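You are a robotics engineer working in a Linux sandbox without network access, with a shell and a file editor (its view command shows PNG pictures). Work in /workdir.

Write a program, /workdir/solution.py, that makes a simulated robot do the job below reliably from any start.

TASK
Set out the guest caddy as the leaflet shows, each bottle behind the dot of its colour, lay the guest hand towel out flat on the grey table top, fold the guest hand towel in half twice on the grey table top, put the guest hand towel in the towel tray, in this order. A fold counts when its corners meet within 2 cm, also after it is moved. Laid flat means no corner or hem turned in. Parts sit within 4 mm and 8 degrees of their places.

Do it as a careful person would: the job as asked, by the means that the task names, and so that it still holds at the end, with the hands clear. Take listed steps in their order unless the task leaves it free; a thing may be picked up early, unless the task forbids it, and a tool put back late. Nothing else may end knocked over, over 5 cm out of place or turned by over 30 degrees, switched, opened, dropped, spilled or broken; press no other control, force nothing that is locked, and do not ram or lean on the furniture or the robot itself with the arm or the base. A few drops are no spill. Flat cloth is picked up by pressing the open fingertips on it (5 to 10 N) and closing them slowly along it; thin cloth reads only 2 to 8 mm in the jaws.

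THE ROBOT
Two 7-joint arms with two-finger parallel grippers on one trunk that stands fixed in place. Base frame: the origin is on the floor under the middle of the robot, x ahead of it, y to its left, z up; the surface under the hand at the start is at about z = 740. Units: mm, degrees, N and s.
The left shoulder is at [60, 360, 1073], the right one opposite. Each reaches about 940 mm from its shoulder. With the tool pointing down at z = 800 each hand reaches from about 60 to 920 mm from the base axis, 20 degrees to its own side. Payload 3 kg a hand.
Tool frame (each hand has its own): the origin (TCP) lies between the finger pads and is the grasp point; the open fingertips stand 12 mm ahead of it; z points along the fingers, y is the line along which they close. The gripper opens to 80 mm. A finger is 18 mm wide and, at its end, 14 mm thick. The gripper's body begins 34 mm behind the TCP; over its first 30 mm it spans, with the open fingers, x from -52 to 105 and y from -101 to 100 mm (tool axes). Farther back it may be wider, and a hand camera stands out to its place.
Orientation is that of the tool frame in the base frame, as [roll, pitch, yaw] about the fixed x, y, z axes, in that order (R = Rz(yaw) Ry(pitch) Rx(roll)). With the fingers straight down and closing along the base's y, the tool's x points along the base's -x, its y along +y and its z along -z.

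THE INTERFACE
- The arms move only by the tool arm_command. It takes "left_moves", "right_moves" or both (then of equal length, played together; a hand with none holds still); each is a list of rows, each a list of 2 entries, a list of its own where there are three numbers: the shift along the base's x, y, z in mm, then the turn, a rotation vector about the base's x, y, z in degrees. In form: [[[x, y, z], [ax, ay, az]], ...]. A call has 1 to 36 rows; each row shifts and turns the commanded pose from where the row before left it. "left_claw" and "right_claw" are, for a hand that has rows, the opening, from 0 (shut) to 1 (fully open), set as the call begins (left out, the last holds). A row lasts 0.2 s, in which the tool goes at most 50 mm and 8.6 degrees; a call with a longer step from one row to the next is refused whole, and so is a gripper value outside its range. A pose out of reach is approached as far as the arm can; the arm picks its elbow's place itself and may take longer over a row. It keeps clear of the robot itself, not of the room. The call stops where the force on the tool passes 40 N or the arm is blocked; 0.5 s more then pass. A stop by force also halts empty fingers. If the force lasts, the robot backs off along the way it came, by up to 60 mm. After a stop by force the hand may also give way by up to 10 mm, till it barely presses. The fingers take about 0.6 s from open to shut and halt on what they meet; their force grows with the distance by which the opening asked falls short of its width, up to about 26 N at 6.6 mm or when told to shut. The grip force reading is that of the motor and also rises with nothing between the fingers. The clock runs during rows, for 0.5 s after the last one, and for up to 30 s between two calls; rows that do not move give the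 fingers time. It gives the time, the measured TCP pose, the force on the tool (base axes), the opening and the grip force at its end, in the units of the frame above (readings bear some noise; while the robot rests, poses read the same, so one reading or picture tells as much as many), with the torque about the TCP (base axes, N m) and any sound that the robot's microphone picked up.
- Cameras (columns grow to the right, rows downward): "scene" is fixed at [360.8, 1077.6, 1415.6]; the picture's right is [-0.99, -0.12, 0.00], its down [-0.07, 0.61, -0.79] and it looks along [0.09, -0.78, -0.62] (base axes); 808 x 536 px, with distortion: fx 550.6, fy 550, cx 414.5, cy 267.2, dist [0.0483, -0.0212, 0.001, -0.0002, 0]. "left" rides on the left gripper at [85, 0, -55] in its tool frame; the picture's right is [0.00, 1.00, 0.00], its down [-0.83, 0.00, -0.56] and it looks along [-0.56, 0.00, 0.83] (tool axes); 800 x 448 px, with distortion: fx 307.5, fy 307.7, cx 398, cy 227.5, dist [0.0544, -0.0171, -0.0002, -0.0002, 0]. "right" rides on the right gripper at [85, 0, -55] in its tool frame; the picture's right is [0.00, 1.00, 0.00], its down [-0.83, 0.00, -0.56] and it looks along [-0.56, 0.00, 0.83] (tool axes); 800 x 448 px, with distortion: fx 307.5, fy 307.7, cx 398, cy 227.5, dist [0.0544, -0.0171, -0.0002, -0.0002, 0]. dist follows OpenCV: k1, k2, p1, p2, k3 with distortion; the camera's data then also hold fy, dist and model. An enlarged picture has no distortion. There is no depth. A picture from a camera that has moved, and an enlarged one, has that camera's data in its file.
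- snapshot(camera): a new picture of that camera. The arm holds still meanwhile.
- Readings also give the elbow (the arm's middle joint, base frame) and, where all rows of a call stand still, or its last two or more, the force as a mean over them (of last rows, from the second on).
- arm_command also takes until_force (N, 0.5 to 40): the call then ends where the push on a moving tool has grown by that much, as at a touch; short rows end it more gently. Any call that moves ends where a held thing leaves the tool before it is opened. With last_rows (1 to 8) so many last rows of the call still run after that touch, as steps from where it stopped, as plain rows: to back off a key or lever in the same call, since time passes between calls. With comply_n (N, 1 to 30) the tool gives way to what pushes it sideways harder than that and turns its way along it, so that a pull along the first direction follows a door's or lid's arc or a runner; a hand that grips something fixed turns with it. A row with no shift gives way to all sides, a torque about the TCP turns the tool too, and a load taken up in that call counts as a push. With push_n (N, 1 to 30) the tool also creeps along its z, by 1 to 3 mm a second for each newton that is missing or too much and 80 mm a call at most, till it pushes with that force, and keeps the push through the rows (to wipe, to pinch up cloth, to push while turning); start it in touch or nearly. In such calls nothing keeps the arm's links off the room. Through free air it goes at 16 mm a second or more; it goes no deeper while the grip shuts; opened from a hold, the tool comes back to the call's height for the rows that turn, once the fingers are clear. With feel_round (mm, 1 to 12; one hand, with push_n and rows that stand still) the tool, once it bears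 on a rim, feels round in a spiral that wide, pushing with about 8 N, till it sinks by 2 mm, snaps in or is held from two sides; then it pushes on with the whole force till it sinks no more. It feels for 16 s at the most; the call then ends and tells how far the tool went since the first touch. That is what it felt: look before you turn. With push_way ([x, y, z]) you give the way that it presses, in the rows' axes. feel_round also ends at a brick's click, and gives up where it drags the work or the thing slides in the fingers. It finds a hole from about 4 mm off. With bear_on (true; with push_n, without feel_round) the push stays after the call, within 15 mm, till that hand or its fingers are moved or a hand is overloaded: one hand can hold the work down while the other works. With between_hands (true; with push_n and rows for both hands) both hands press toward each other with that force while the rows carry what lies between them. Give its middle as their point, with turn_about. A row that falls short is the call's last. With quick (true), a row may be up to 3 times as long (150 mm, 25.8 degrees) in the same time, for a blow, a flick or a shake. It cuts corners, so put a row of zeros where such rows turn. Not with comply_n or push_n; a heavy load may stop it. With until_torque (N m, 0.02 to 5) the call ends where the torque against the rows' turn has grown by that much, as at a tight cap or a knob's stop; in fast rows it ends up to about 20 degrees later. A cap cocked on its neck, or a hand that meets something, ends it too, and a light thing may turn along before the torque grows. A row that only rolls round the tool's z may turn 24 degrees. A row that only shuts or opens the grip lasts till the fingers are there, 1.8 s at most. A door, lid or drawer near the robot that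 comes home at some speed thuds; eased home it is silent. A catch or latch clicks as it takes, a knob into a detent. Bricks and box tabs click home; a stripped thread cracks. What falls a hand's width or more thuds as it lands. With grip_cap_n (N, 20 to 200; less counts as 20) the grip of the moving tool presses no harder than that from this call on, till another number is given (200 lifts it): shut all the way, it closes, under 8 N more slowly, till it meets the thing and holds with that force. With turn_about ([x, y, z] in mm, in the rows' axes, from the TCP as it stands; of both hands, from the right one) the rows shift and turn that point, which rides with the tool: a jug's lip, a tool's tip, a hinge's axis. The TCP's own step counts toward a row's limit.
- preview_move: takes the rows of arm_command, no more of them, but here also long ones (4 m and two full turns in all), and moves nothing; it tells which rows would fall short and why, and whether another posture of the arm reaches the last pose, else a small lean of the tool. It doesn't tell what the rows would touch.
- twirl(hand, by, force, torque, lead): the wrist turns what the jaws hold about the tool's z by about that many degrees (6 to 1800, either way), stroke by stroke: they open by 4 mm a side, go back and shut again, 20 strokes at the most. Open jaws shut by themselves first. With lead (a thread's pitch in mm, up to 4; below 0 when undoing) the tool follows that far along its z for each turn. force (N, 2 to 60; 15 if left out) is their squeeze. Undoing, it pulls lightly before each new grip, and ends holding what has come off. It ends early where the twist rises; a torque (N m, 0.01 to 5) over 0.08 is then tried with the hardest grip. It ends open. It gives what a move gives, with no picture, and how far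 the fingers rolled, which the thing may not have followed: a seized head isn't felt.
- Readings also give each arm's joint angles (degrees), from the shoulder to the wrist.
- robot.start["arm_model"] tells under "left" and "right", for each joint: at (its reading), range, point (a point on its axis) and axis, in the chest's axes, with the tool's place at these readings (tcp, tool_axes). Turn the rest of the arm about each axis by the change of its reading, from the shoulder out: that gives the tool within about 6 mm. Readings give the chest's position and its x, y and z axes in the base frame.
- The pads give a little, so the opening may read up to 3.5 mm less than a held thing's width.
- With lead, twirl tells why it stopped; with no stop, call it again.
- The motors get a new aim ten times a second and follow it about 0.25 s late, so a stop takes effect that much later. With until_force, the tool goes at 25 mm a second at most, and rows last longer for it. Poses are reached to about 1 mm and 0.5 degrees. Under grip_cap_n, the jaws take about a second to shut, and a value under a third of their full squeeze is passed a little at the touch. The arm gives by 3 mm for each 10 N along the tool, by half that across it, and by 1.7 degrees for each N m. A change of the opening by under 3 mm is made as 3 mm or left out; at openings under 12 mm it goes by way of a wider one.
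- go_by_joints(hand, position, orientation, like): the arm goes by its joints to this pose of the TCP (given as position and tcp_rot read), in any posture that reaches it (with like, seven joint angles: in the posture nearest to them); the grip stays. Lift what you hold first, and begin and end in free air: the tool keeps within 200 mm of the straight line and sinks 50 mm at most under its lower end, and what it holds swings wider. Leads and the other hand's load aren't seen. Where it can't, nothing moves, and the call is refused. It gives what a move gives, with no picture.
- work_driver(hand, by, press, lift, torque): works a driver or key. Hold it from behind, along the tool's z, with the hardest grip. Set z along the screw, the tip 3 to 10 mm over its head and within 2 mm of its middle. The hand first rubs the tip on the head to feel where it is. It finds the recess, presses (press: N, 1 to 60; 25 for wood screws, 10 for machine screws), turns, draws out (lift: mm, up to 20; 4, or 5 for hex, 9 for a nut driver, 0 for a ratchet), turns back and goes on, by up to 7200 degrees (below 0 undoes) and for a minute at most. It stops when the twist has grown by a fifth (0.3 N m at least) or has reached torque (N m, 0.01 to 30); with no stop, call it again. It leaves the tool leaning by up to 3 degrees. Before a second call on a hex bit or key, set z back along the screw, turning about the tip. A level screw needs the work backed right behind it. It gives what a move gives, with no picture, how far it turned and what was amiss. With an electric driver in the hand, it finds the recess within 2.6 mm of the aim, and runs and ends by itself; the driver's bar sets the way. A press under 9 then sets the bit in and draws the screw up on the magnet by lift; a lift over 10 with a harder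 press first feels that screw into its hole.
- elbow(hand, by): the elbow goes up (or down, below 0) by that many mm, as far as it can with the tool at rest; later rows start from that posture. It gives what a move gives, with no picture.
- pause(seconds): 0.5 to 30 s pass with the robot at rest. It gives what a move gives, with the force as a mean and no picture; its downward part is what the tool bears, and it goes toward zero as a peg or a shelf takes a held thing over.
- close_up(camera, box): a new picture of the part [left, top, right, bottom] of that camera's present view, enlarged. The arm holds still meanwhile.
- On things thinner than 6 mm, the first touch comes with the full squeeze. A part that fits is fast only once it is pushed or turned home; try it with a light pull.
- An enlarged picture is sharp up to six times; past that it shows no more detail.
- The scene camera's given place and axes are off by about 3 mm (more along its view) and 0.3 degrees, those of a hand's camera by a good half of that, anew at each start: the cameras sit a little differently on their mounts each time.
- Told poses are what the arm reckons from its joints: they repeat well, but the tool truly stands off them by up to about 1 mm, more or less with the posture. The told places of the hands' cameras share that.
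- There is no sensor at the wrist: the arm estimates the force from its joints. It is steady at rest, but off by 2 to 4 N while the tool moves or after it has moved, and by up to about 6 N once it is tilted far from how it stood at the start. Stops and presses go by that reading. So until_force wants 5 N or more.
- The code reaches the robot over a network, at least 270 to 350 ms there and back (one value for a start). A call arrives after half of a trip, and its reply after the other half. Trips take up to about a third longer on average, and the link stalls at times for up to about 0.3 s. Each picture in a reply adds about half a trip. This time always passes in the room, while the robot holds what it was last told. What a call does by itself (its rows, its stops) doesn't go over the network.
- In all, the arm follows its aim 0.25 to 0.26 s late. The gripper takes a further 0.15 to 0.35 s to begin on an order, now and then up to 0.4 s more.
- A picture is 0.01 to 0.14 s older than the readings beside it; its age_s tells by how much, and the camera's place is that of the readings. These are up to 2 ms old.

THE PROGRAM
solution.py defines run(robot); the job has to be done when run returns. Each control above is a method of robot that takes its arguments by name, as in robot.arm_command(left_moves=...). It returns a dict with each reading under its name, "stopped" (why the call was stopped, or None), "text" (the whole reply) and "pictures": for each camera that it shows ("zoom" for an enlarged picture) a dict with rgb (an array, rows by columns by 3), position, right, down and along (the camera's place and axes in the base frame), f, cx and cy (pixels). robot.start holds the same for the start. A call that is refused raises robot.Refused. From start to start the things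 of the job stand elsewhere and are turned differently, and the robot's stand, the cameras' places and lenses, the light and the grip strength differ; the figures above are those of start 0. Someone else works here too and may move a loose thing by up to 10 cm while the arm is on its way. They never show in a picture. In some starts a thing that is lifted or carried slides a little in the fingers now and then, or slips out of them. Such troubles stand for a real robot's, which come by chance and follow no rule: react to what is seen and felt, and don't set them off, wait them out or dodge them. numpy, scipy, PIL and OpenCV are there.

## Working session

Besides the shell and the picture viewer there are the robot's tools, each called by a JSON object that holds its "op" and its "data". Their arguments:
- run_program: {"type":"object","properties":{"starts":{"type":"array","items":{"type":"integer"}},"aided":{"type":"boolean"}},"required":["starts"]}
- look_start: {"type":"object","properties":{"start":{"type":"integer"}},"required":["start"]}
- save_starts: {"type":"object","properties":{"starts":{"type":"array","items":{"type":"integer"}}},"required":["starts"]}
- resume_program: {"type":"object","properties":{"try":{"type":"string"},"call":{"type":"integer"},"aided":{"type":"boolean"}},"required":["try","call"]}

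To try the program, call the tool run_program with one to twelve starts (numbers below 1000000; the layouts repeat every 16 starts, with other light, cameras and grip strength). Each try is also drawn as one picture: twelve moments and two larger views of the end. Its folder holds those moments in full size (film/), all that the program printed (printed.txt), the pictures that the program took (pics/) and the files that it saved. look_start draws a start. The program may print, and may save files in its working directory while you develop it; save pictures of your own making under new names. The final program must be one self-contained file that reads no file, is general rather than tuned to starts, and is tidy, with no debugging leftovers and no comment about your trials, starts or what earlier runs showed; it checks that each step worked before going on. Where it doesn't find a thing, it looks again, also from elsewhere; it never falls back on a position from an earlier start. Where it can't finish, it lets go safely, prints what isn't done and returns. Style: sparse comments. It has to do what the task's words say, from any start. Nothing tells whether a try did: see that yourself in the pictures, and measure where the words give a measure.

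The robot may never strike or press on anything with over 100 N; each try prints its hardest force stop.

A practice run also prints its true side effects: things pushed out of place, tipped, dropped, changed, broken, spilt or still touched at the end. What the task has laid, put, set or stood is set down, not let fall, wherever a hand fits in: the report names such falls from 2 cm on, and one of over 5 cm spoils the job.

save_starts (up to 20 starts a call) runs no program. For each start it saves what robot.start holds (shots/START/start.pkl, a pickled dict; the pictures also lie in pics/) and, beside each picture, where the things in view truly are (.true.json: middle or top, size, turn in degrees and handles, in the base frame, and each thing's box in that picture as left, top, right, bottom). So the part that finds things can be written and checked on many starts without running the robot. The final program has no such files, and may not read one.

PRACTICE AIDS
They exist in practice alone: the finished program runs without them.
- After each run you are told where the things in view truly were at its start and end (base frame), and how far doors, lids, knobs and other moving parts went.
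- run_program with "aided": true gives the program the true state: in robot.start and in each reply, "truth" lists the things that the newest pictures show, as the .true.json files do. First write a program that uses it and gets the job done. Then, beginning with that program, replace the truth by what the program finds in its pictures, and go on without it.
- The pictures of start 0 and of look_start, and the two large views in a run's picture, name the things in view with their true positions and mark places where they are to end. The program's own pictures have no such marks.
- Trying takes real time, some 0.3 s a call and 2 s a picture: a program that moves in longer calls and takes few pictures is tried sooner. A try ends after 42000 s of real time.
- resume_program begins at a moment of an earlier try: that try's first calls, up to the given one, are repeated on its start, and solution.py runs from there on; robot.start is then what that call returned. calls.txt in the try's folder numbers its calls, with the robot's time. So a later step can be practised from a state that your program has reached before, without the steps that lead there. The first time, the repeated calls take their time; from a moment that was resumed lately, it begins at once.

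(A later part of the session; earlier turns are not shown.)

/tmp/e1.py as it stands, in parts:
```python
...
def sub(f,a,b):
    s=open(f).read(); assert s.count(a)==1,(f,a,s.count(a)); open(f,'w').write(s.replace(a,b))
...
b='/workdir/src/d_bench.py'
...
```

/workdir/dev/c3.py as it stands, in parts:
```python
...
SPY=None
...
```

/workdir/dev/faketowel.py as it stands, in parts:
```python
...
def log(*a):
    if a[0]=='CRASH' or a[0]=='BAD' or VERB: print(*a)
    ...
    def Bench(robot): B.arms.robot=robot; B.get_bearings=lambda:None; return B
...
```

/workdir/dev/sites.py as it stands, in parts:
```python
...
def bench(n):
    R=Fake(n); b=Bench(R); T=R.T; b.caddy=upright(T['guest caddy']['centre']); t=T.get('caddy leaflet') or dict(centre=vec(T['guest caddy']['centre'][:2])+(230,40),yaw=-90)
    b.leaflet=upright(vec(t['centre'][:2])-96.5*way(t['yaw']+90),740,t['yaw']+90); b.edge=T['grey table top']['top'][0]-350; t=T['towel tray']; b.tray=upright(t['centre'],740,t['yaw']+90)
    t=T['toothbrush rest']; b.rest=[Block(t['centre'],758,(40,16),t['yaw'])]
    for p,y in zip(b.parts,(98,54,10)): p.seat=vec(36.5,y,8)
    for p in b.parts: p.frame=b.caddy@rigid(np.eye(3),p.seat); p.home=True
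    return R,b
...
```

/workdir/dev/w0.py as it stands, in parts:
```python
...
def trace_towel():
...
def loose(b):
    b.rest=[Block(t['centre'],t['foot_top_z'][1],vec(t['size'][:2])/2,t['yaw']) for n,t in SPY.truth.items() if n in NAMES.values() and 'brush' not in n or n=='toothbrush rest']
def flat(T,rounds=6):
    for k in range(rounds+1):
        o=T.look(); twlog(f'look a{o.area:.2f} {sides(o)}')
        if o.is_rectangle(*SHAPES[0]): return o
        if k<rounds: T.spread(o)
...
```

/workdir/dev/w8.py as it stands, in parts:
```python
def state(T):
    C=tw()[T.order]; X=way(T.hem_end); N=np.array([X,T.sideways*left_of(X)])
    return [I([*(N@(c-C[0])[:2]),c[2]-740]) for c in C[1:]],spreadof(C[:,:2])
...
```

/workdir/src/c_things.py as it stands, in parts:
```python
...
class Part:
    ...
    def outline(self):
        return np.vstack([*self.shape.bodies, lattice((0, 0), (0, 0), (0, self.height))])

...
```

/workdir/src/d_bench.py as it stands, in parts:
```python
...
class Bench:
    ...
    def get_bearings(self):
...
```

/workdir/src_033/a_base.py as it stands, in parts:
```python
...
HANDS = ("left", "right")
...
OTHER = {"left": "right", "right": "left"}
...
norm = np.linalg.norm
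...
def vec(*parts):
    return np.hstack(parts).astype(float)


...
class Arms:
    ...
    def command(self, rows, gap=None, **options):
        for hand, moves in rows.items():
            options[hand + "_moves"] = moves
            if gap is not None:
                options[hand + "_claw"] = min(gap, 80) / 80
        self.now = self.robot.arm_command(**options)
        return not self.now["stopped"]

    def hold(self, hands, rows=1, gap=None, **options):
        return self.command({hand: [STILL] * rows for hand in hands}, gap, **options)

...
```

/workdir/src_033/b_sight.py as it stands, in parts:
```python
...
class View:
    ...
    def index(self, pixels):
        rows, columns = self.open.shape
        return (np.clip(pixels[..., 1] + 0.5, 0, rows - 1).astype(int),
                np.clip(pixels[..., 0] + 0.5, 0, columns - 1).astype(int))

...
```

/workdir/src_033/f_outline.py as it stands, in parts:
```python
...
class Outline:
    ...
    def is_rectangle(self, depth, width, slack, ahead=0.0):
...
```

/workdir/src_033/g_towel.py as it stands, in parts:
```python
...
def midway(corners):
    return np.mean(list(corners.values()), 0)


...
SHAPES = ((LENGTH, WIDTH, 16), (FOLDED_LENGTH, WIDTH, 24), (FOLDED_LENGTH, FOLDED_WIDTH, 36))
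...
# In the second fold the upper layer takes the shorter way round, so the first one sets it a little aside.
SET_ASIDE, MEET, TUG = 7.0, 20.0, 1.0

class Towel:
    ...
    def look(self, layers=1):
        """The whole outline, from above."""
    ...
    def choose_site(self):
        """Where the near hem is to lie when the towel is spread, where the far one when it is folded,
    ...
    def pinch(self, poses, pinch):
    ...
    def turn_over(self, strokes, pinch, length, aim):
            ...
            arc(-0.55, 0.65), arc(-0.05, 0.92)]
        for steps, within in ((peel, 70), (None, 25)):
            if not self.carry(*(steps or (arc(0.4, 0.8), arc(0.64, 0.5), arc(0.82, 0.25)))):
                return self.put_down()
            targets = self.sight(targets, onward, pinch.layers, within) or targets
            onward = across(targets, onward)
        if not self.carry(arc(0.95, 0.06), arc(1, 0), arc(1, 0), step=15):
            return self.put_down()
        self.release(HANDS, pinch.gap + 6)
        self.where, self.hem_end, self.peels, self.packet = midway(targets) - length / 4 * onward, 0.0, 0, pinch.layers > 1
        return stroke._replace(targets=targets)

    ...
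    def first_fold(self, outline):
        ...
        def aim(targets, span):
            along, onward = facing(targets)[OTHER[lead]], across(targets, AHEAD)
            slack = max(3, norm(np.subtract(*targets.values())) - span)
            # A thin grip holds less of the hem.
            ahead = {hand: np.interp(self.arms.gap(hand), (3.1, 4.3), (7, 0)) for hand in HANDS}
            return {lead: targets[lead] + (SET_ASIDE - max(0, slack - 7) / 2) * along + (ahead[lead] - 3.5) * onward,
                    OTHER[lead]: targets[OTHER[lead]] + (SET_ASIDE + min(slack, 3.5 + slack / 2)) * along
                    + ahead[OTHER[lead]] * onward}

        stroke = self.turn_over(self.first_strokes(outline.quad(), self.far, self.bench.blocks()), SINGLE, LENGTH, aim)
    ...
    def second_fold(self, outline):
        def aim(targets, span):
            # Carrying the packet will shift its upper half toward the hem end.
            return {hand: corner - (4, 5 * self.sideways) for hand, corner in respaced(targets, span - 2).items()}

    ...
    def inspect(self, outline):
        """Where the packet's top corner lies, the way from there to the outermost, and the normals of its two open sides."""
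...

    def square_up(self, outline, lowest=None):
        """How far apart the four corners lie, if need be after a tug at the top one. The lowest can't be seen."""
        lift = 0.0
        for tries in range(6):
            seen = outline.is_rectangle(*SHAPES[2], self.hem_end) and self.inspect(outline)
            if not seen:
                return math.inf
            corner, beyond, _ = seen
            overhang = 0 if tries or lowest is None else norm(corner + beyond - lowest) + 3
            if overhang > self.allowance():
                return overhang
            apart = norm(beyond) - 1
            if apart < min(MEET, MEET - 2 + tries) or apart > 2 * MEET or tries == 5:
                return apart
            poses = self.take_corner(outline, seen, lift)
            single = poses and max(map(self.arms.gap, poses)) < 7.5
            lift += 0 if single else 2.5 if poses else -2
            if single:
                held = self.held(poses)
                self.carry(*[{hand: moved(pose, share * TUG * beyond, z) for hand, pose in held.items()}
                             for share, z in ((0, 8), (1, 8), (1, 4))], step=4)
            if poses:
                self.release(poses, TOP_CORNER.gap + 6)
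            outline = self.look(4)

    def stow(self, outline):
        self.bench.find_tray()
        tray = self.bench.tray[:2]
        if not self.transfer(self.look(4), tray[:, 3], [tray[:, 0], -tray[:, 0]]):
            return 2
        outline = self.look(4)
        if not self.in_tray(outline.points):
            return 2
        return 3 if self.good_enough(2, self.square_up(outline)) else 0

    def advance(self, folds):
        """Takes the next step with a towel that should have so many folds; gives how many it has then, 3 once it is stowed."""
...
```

```bash
cd /workdir; for d in runs/030_start*; do echo "== $d"; grep -E "ERR|INSP|TUG|tug|L2/2|L4/|roll|P[12]" $d/log.txt | cut -c1-150; done | head -120; ls dev | tr '\n' ' '
```

```text
== runs/030_start112
65 157.0 ERR1 1 [1, 10, 8] [14, 18, 16]
82 196.5 pinch -> True  L2/2 d56 gap[7.2, 13.6] [([7.3, 1.5], 2), ([11.0, 5.1], 6)] pitch[6, 24] at[[590, 139], [413, 133]] 
97 227.7 INSP table [11, 22] [[0, 11, 9], [9, 17, 14], [2, -7, 37]] 25 [205, 158, 209, 146] tug 1.1
106 243.1 pinch -> True  L4/1 d44 gap[3.2] [([17.6, 17.2], 0)] pitch[0] at[[564, 389]] 
113 256.6 INSP table [5, 19] [[-1, 11, 9], [8, 17, 14], [7, -1, 28]] 19 [204, 158, 212, 146] tug 1.1
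113 256.6 ERR2 True 18.2 [[-1, 11, 9], [8, 17, 14], [7, -1, 28]] 19 redone 0
128 281.7 pinch -> True  L4/4 d66 gap[18.7] [([15.1, 1.7], 4)] pitch[0] at[[573, 383]] 
138 303.5 INSP tray [4, 19] [[-2, 7, 15], [15, 6, 16], [14, -14, 25]] 26 [211, 153, 210, 151] tug 0.7
147 320.7 pinch -> True  L4/1 d44 gap[3.2] [([23.0, 22.6], 0)] pitch[0] at[[581, 623]] 
154 332.8 INSP tray [3, 11] [[-1, 7, 15], [15, 6, 17], [13, -4, 26]] 17 [207, 153, 209, 152] tug 0.7
158 342.5 INSP tray [3, 11] [[-1, 7, 15], [15, 6, 17], [13, -4, 26]] 17 [214, 160, 218, 156] tug 0.7
167 358.6 pinch -> True  L4/1 d44 gap[3.2] [([22.8, 22.4], 1)] pitch[0] at[[582, 625]] 
== runs/030_start113
50 115.8 ERR1 0 [2, 12, 8] [10, 20, 20]
97 231.2 ERR1 0 [-1, 14, 7] [16, 19, 16]
144 338.7 ERR1 0 [-1, 14, 8] [22, 19, 15]
192 454.7 ERR1 0 [-2, 14, 9] [-2, 16, 18]
239 557.2 ERR1 1 [-1, 10, 12] [8, 16, 14]
254 592.7 pinch -> True  L2/2 d56 gap[6.6, 3.3] [([8.5, 2.1], 2), ([10.6, 4.9], 5)] pitch[6, 24] at[[605, -52], [430, -47]] 
272 635.2 pinch -> True  L2/2 d60 gap[8.9, 9.2] [([7.8, 2.0], 4), ([10.4, 4.4], 4)] pitch[6, 24] at[[614, -23], [435, -28]] 
== runs/030_start114
88 227.4 ERR1 1 [0, 9, 4] [-5, 15, 19]
105 267.9 pinch -> True  L2/2 d56 gap[8.1, 12.3] [([8.4, 2.2], 2), ([10.3, 4.7], 5)] pitch[6, 24] at[[576, -41], [391, -42]] 
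121 301.9 INSP table [2, 20] [[-1, 10, 8], [-1, 16, 13], [0, -1, 28]] 17 [207, 161, 208, 147] tug 0.7
130 317.2 pinch -> True  L4/1 d44 gap[6.6] [([16.9, 16.3], 3)] pitch[0] at[[561, 211]] 
137 328.6 INSP table [2, 21] [[-1, 10, 8], [-1, 15, 13], [4, -4, 20]] 20 [206, 160, 207, 149] tug 0.7
146 343.5 pinch -> True  L4/1 d44 gap[8.4] [([17.1, 16.5], 3)] pitch[0] at[[562, 217]] 
153 354.5 INSP table [2, 19] [[-2, 9, 7], [-3, 6, 13], [3, -10, 32]] 20 [207, 153, 212, 148] tug 0.7
153 354.5 ERR2 True 18.1 [[-2, 9, 7], [-3, 6, 13], [3, -10, 32]] 20 redone 0
168 381.0 pinch -> True  L4/4 d66 gap[16.2] [([15.1, 2.0], 8)] pitch[0] at[[563, 195]] 
178 403.1 INSP tray [2, 22] [[2, 7, 14], [2, 14, 21], [2, -8, 26]] 22 [207, 160, 209, 151] tug 1.1
187 419.5 pinch -> True  L4/1 d44 gap[9.0] [([23.6, 23.2], 2)] pitch[0] at[[652, 410]] 
194 431.6 INSP tray [6, 19] [[3, 8, 14], [0, -11, 19], [0, -12, 48]] 20 [209, 152, 214, 152] tug 1.1
203 448.5 pinch -> True  L4/1 d44 gap[9.0] [([22.8, 22.4], 2)] pitch[0] at[[651, 405]] 
210 461.0 INSP tray [3, 63] [[2, 8, 15], [4, -26, 22], [-2, -18, 65]] 34 [209, 142, 217, 154] tug 1.1
214 468.3 INSP tray [3, 63] [[2, 8, 15], [4, -26, 22], [-2, -18, 65]] 34 [215, 150, 216, 160] tug 1.1
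223 484.8 pinch -> True  L4/1 d44 gap[4.8] [([27.0, 26.6], 8)] pitch[0] at[[663, 366]] 
== runs/030_start115
53 126.5 ERR1 1 [-2, 10, 8] [8, 9, 5]
68 164.7 pinch -> True  L2/2 d56 gap[6.8, 6.5] [([8.3, 2.1], 3), ([10.5, 4.9], 5)] pitch[6, 24] at[[598, 62], [420, 58]] 
85 199.7 INSP table [12, 20] [[-3, 8, 8], [0, 22, 13], [-11, 4, 30]] 22 [209, 159, 203, 149] tug 0.7
94 214.4 pinch -> True  L4/1 d44 gap[3.1] [([17.1, 16.3], 1)] pitch[0] at[[576, 313]] 
101 226.2 INSP table [6, 14] [[-2, 8, 8], [1, 21, 13], [-1, 9, 28]] 21 [210, 155, 206, 149] tug 0.7
101 226.2 ERR2 True 14.6 [[-2, 8, 8], [1, 21, 13], [-1, 9, 28]] 21 redone 0
116 252.7 pinch -> True  L4/4 d66 gap[17.7] [([15.6, 2.1], 7)] pitch[0] at[[584, 286]] 
126 276.0 INSP tray [2, 16] [[5, 4, 14], [10, 15, 20], [8, 0, 27]] 18 [213, 158, 207, 151] tug 0.7
130 284.4 INSP tray [2, 16] [[5, 4, 14], [10, 15, 20], [8, 0, 27]] 18 [217, 164, 214, 155] tug 0.7
139 299.4 pinch -> True  L4/1 d44 gap[5.3] [([22.8, 22.4], 1)] pitch[0] at[[572, 545]] 
== runs/030_start116
== runs/030_start118
56 132.3 ERR1 1 [-4, 8, 10] [7, 11, 13]
71 170.0 pinch -> True  L2/2 d56 gap[14.0, 7.7] [([10.3, 4.7], 4), ([8.4, 2.6], 1)] pitch[24, 6] at[[421, -101], [592, -114]] 
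86 198.6 INSP table [3, 19] [[-4, 9, 8], [1, 23, 11], [-4, 8, 28]] 23 [211, 159, 204, 147] tug 1.1
86 198.6 ERR2 True 17.9 [[-4, 9, 8], [1, 23, 11], [-4, 8, 28]] 23 redone 0
101 224.7 pinch -> True  L4/4 d66 gap[18.2] [([15.5, 2.1], 5)] pitch[0] at[[602, 120]] 
111 249.6 INSP tray [1, 18] [[3, 10, 15], [8, 18, 20], [4, 3, 27]] 20 [208, 158, 209, 150] tug 0.7
115 262.9 INSP tray [1, 19] [[3, 10, 15], [8, 18, 20], [4, 3, 27]] 20 [221, 164, 216, 156] tug 0.7
124 280.6 pinch -> True  L4/1 d44 gap[5.2] [([22.9, 22.1], 1)] pitch[0] at[[713, 404]] 
197 468.5 ERR1 0 [-8, 14, 13] [16, 21, 3]
== runs/030_start119
53 125.2 ERR1 0 [-51, 17, 27] [-48, 23, 12]
190 472.7 ERR1 1 [-9, 6, 6] [-4, 15, 0]
205 509.5 pinch -> True  L2/2 d56 gap[6.9, 6.6] [([7.9, 2.1], 4), ([10.6, 4.8], 4)] pitch[6, 24] at[[548, 2], [359, 7]] 
221 541.9 INSP table [2, 17] [[-10, 6, 9], [0, 13, 22], [6, -1, 18]] 17 [210, 156, 212, 153] tug 0.7
221 541.9 ERR2 True 15.8 [[-10, 6, 9], [0, 13, 22], [6, -1, 18]] 17 redone 1
236 567.8 pinch -> True  L4/4 d66 gap[19.5] [([15.6, 2.3], 7)] pitch[0] at[[544, 234]] 
246 590.1 INSP tray [2, 11] [[3, 1, 14], [14, 4, 17], [19, -7, 22]] 20 [214, 151, 201, 152] tug 0.7
250 601.0 INSP tray [1, 11] [[3, 1, 14], [14, 4, 17], [19, -7, 22]] 20 [218, 158, 205, 157] tug 0.7
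259 617.1 pinch -> True  L4/1 d44 gap[4.8] [([22.8, 22.4], 2)] pitch[0] at[[697, 469]] 
== runs/030_start121
50 117.4 ERR1 1 [2, 12, 7] [7, 16, 17]
64 152.1 pinch -> True  L2/2 d56 gap[7.6, 10.8] [([8.2, 2.0], 5), ([11.2, 5.2], 4)] pitch[6, 24] at[[529, -85], [358, -81]] 
81 192.7 INSP table [13, 22] [[2, 11, 8], [8, 26, 15], [-2, 5, 30]] 27 [209, 163, 208, 148] tug 1.1
90 209.9 pinch -> True  L4/1 d44 gap[3.2] [([16.9, 16.3], 0)] pitch[0] at[[524, 170]] 
97 222.2 INSP table [5, 17] [[3, 11, 8], [8, 25, 14], [8, 8, 30]] 26 [209, 159, 213, 149] tug 1.1
97 222.2 ERR2 True 17.0 [[3, 11, 8], [8, 25, 14], [8, 8, 30]] 26 redone 0
112 248.1 pinch -> True  L4/4 d66 gap[20.0] [([15.3, 2.2], 7)] pitch[0] at[[538, 158]] 
122 270.5 INSP tray [3, 17] [[-4, 9, 13], [10, 18, 15], [9, 0, 26]] 20 [209, 158, 206, 151] tug 1.1
126 282.8 INSP tray [4, 17] [[-4, 9, 13], [10, 18, 15], [9, 0, 26]] 20 [220, 163, 215, 157] tug 1.1
135 301.7 pinch -> True  L4/1 d44 gap[4.4] [([22.0, 21.4], 2)] pitch[0] at[[699, 431]] 
208 494.7 ERR1 0 [-3, 9, 12] [34, 30, -7]
== runs/030_start122
51 116.4 ERR1 1 [2, 14, 5] [4, 17, 14]
65 148.0 pinch -> True  L2/2 d56 gap[7.5, 12.9] [([8.0, 2.2], 4), ([10.6, 4.7], 4)] pitch[6, 24] at[[603, -79], [431, -73]] 
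81 183.8 INSP table [9, 19] [[2, 13, 7], [7, 14, 24], [2, -1, 28]] 16 [205, 159, 210, 148] tug 0.7
90 198.8 pinch -> True  L4/1 d44 gap[5.1] [([17.5, 16.9], 2)] pitch[0] at[[598, 180]] 
97 211.4 INSP table [2, 17] [[2, 11, 7], [6, 12, 14], [8, -2, 21]] 14 [206, 156, 213, 148] tug 0.7
97 211.4 ERR2 True 16.0 [[2, 11, 7], [6, 12, 14], [8, -2, 21]] 14 redone 0
112 240.0 pinch -> True  L4/4 d66 gap[17.7] [([15.4, 2.4], 6)] pitch[0] at[[600, 162]] 
122 262.7 INSP tray [4, 21] [[-3, 10, 13], [13, 7, 19], [11, -13, 25]] 27 [213, 154, 212, 151] tug 0.7
131 281.2 pinch -> True  L4/1 d44 gap[12.6] [([22.2, 21.8], 1)] pitch[0] at[[783, 431]] 
138 295.8 INSP tray [3, 22] [[-3, -3, 15], [11, 0, 18], [10, -21, 48]] 23 [213, 148, 223, 153] tug 0.7
147 314.7 pinch -> True  L4/1 d44 gap[12.2] [([24.0, 23.9], 2)] pitch[8] at[[787, 423]] 
154 329.0 INSP tray [9, 24] [[-3, -40, 14], [12, -13, 26], [6, -27, 64]] 40 [212, 133, 232, 154] tug 0.7
170 367.2 INSP tray [26, -14] [[-31, -13, 15], [-57, 15, 11], [-42, 8, 38]] 59 [211, 129, 189, 134] tug 0.7
179 384.3 pinch -> True  L4/1 d44 gap[3.1] [([24.6, 24.2], 5)] pitch[0] at[[655, 273]] 
== runs/030_start123
170 476.0 ERR1 0 [-2, 15, 7] [11, 21, 3]
242 643.0 ERR1 1 [-3, 12, 7] [13, 15, 2]
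== runs/030_start124
56 134.7 ERR1 1 [-2, 13, 6] [6, 21, 15]
74 177.4 pinch -> True  L2/2 d56 gap[7.4, 12.3] [([8.1, 2.1], 4), ([11.2, 5.2], 6)] pitch[6, 24] at[[607, 41], [434, 47]] 
91 212.6 INSP table [6, 16] [[-2, 13, 9], [3, 21, 13], [-3, 6, 34]] 21 [207, 160, 206, 146] tug 1.1
91 212.6 ERR2 True 16.4 [[-2, 13, 9], [3, 21, 13], [-3, 6, 34]] 21 redone 0
106 238.5 pinch -> True  L4/4 d66 gap[18.1] [([15.2, 1.8], 4)] pitch[0] at[[598, 279]] 
116 261.6 INSP tray [2, 17] [[-5, 12, 13], [-2, 18, 18], [-2, 1, 29]] 18 [207, 161, 208, 153] tug 1.1
120 274.3 INSP tray [2, 18] [[-5, 12, 13], [-2, 18, 18], [-2, 1, 29]] 18 [214, 168, 214, 159] tug 1.1
129 291.0 pinch -> True  L4/1 d44 gap[3.8] [([22.5, 22.3], 4)] pitch[0] at[[662, 524]] 
== runs/030_start126
a.png a1.png a2.png b.png c1.py c2.py c3.py c4.py cam.py cv.py data.py dbg.py e1.py e2.py e3.py e4.py e5.py e6.py e7.py e8.py e9.py edge1.py edge2.py f1.py f2.py f3.py f4.py f5.py f6.py f7.py f8.py f9.py fake.py faketowel.py g1.py g10.py g11.py g2.py g3.py g4.py g5.py g6.py g7.py g8.py g9.py h1.py hems0.py iv.py iv2.py iv3.py layouts.py lays.py lg.sh lib0.py lib1.py lib2.py lk.py lt.sh map.py mk.sh mont.py o1.txt o2.txt over1.py over2.py p21.py r0.py r1.py r2.py replay.py sig.py sitemap.py sites.py snap.py sp.py t1.py t10.py t2.py t3.py t4.py t5.py t6.py t7.py t8.py t9.py tint1.py top.py tr.py trayt.py tv.py tw.py vw.py vw2.py vz.py w0.py w1.py w2.py w3.py w4.py w5.py w5t.py w6.py w6t.py w7.py w7t.py w8.py w8t.py w9.py x0.py x1.py x2.py x2t.py x3.py x4.py x4t.py 
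```

```bash
cd /workdir; cp -r src src_039; python - <<'E'
exec(open('/tmp/e1.py').read().split("g='/workdir")[0])
g='/workdir/src/g_towel.py'
sub(g,"""        self.release(HANDS, pinch.gap + 6)
        self.where, self.hem_end, self.peels, self.packet = midway(targets) - length""","""        self.release(HANDS, 26 + 6 * pinch.layers, WIPE * onward)
        self.where, self.hem_end, self.peels, self.packet = midway(targets) - length""")
sub(g,"SET_ASIDE, MEET, TUG = 7.0, 20.0, 1.0","SET_ASIDE, MEET, WIPE = 11.0, 20.0, 45.0")
sub(g,"""            slack = max(3, norm(np.subtract(*targets.values())) - span)
""","""            slack = max(1, norm(np.subtract(*targets.values())) - span)
""")
sub(g,"""            return {lead: targets[lead] + (SET_ASIDE - max(0, slack - 7) / 2) * along + (ahead[lead] - 3.5) * onward,
                    OTHER[lead]: targets[OTHER[lead]] + (SET_ASIDE + min(slack, 3.5 + slack / 2)) * along
                    + ahead[OTHER[lead]] * onward}
""","""            return {hand: targets[hand] + (SET_ASIDE + sense * slack / 2) * along + (ahead[hand] - short) * onward
                    for hand, sense, short in ((lead, -1, 10), (OTHER[lead], 1, 3))}
""")
sub(g,"corner - (4, 5 * self.sideways)","corner - (4, 3 * self.sideways)")
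s=open(g).read(); a=s.index("    def square_up("); b=s.index("    def stow(")
s=s[:a]+'''    def square_up(self, outline, lowest=None):
        """How far apart the four corners lie. The lowest can't be seen."""
        seen = outline.is_rectangle(*SHAPES[2], self.hem_end) and self.inspect(outline)
        if not seen:
            return math.inf
        corner, beyond, _ = seen
        return max(norm(beyond) - 1, 0 if lowest is None else norm(corner + beyond - lowest) - 5)

'''+s[b:]
open(g,'w').write(s)
E
cat > dev/x5.py <<'E'
LIMIT=200
TRAYS={0:(496,592),1:(702,367),2:(577,376),3:(488,505),4:(681,420),5:(592,119),6:(644,351),7:(634,421),8:(646,365),9:(629,373),10:(710,374),11:(575,299),12:(583,475),13:(393,395),14:(449,557),15:(603,386)}
def layout(b):
    t=SPY.truth.get('towel tray')
    if not t and b.tray is None: return 12
    c=vec(t['centre'][:2]) if t else b.tray[:2,3]
    return min(TRAYS,key=lambda k:norm(c-TRAYS[k]))
_rel=Towel.release
DIP=0
def release(T,hands,gap=50,shift=(0,0)):
    if len(hands)==2 and norm(shift)>40:
        T.bench.eyes.look('left'); log('   held',*state(T))
        if DIP and gap>35:
            T.arms.hold(hands,3,gap=gap); T.arms.command({h:[[[0,0,-DIP],[0,0,0]]] for h in hands})
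    return _rel(T,hands,gap,shift)
Towel.release=release
@guarded
def run(robot):
    trace_towel(); b=Bench(robot); b.get_bearings(); loose(b); T=Towel(b); A=b.arms; L=layout(b); k=[0,1,2,3,6,7,9,10,11,12,14,15,4,5,8,13].index(L)
    G=globals(); G['SET_ASIDE']=[10,12][k%2]; G['DIP']=[0,4][k//2%2]; log('P1',SET_ASIDE,DIP)
    T.allowance=lambda:45
    T.choose_site(); o=flat(T,2)
    if not o: return
    G['LIMIT']=265; folds=T.first_fold(o)
    while folds<3 and (folds or SPY.t<150): folds=T.advance(folds)
E
cd dev; echo "def layout(b): return n" > x5t.py; timeout 400 python faketowel.py w0.py,w8.py,x5.py,x5t.py 6 -v 2>&1 | tail -14 | cut -c1-200; cd ..; dev/mk.sh w0 w8 x5
```

```text
8659 0.0 look a0.51 [208, 299, 208, 299] [[616, -166, 743], [616, 130, 743], [409, 130, 743], [409, -166, 743]] 1 750
   hems 01:1.5 23:1.6 -3:5.1 0-:5.1
8668 0.0 pinch -> True  L2/1 d48 gap[11, 11] [([7.5, 8.1], 0), ([8.4, 9.0], 0)] pitch[0, 6] at[[594, -139], [594, 106]] 
8673 0.0 look a0.51 [207, 299, 209, 299] [[616, -166, 743], [616, 130, 743], [409, 130, 743], [409, -166, 743]] 1 750
   hems 23:1.4 01:1.5 -3:5.0 -1:5.0
8682 0.0 pinch -> True  L2/1 d48 gap[11, 11] [([7.4, 9.8], 0), ([8.3, 10.7], 0)] pitch[0, 6] at[[593, -139], [594, 106]] 
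8687 0.0 look a0.51 [207, 299, 207, 299] [[616, -166, 743], [616, 130, 743], [409, 130, 743], [409, -166, 743]] 1 750
   hems 01:1.5 23:1.6 0-:5.0 -3:5.0
8694 0.0 pleat -> True  [11] [[570, 88, 754, 0, 0, 0]] 
8698 0.0 shake_out -> None   
8701 0.0 look a0.51 [208, 299, 208, 299] [[616, -166, 743], [616, 130, 743], [409, 130, 743], [409, -166, 743]] 1 750
   hems 01:1.5 23:1.6 -3:5.1 0-:5.1
8710 0.0 pinch -> True  L2/1 d48 gap[11, 11] [([7.5, 8.1], 0), ([8.4, 9.0], 0)] pitch[0, 6] at[[594, -139], [594, 106]] 
8715 0.0 look a0.51 [207, 299, 209, 299] [[616, -166, 743], [616, 130, 743], [409, 130, 743], [409, -166, 743]] 1 750
2457 solution.py
```

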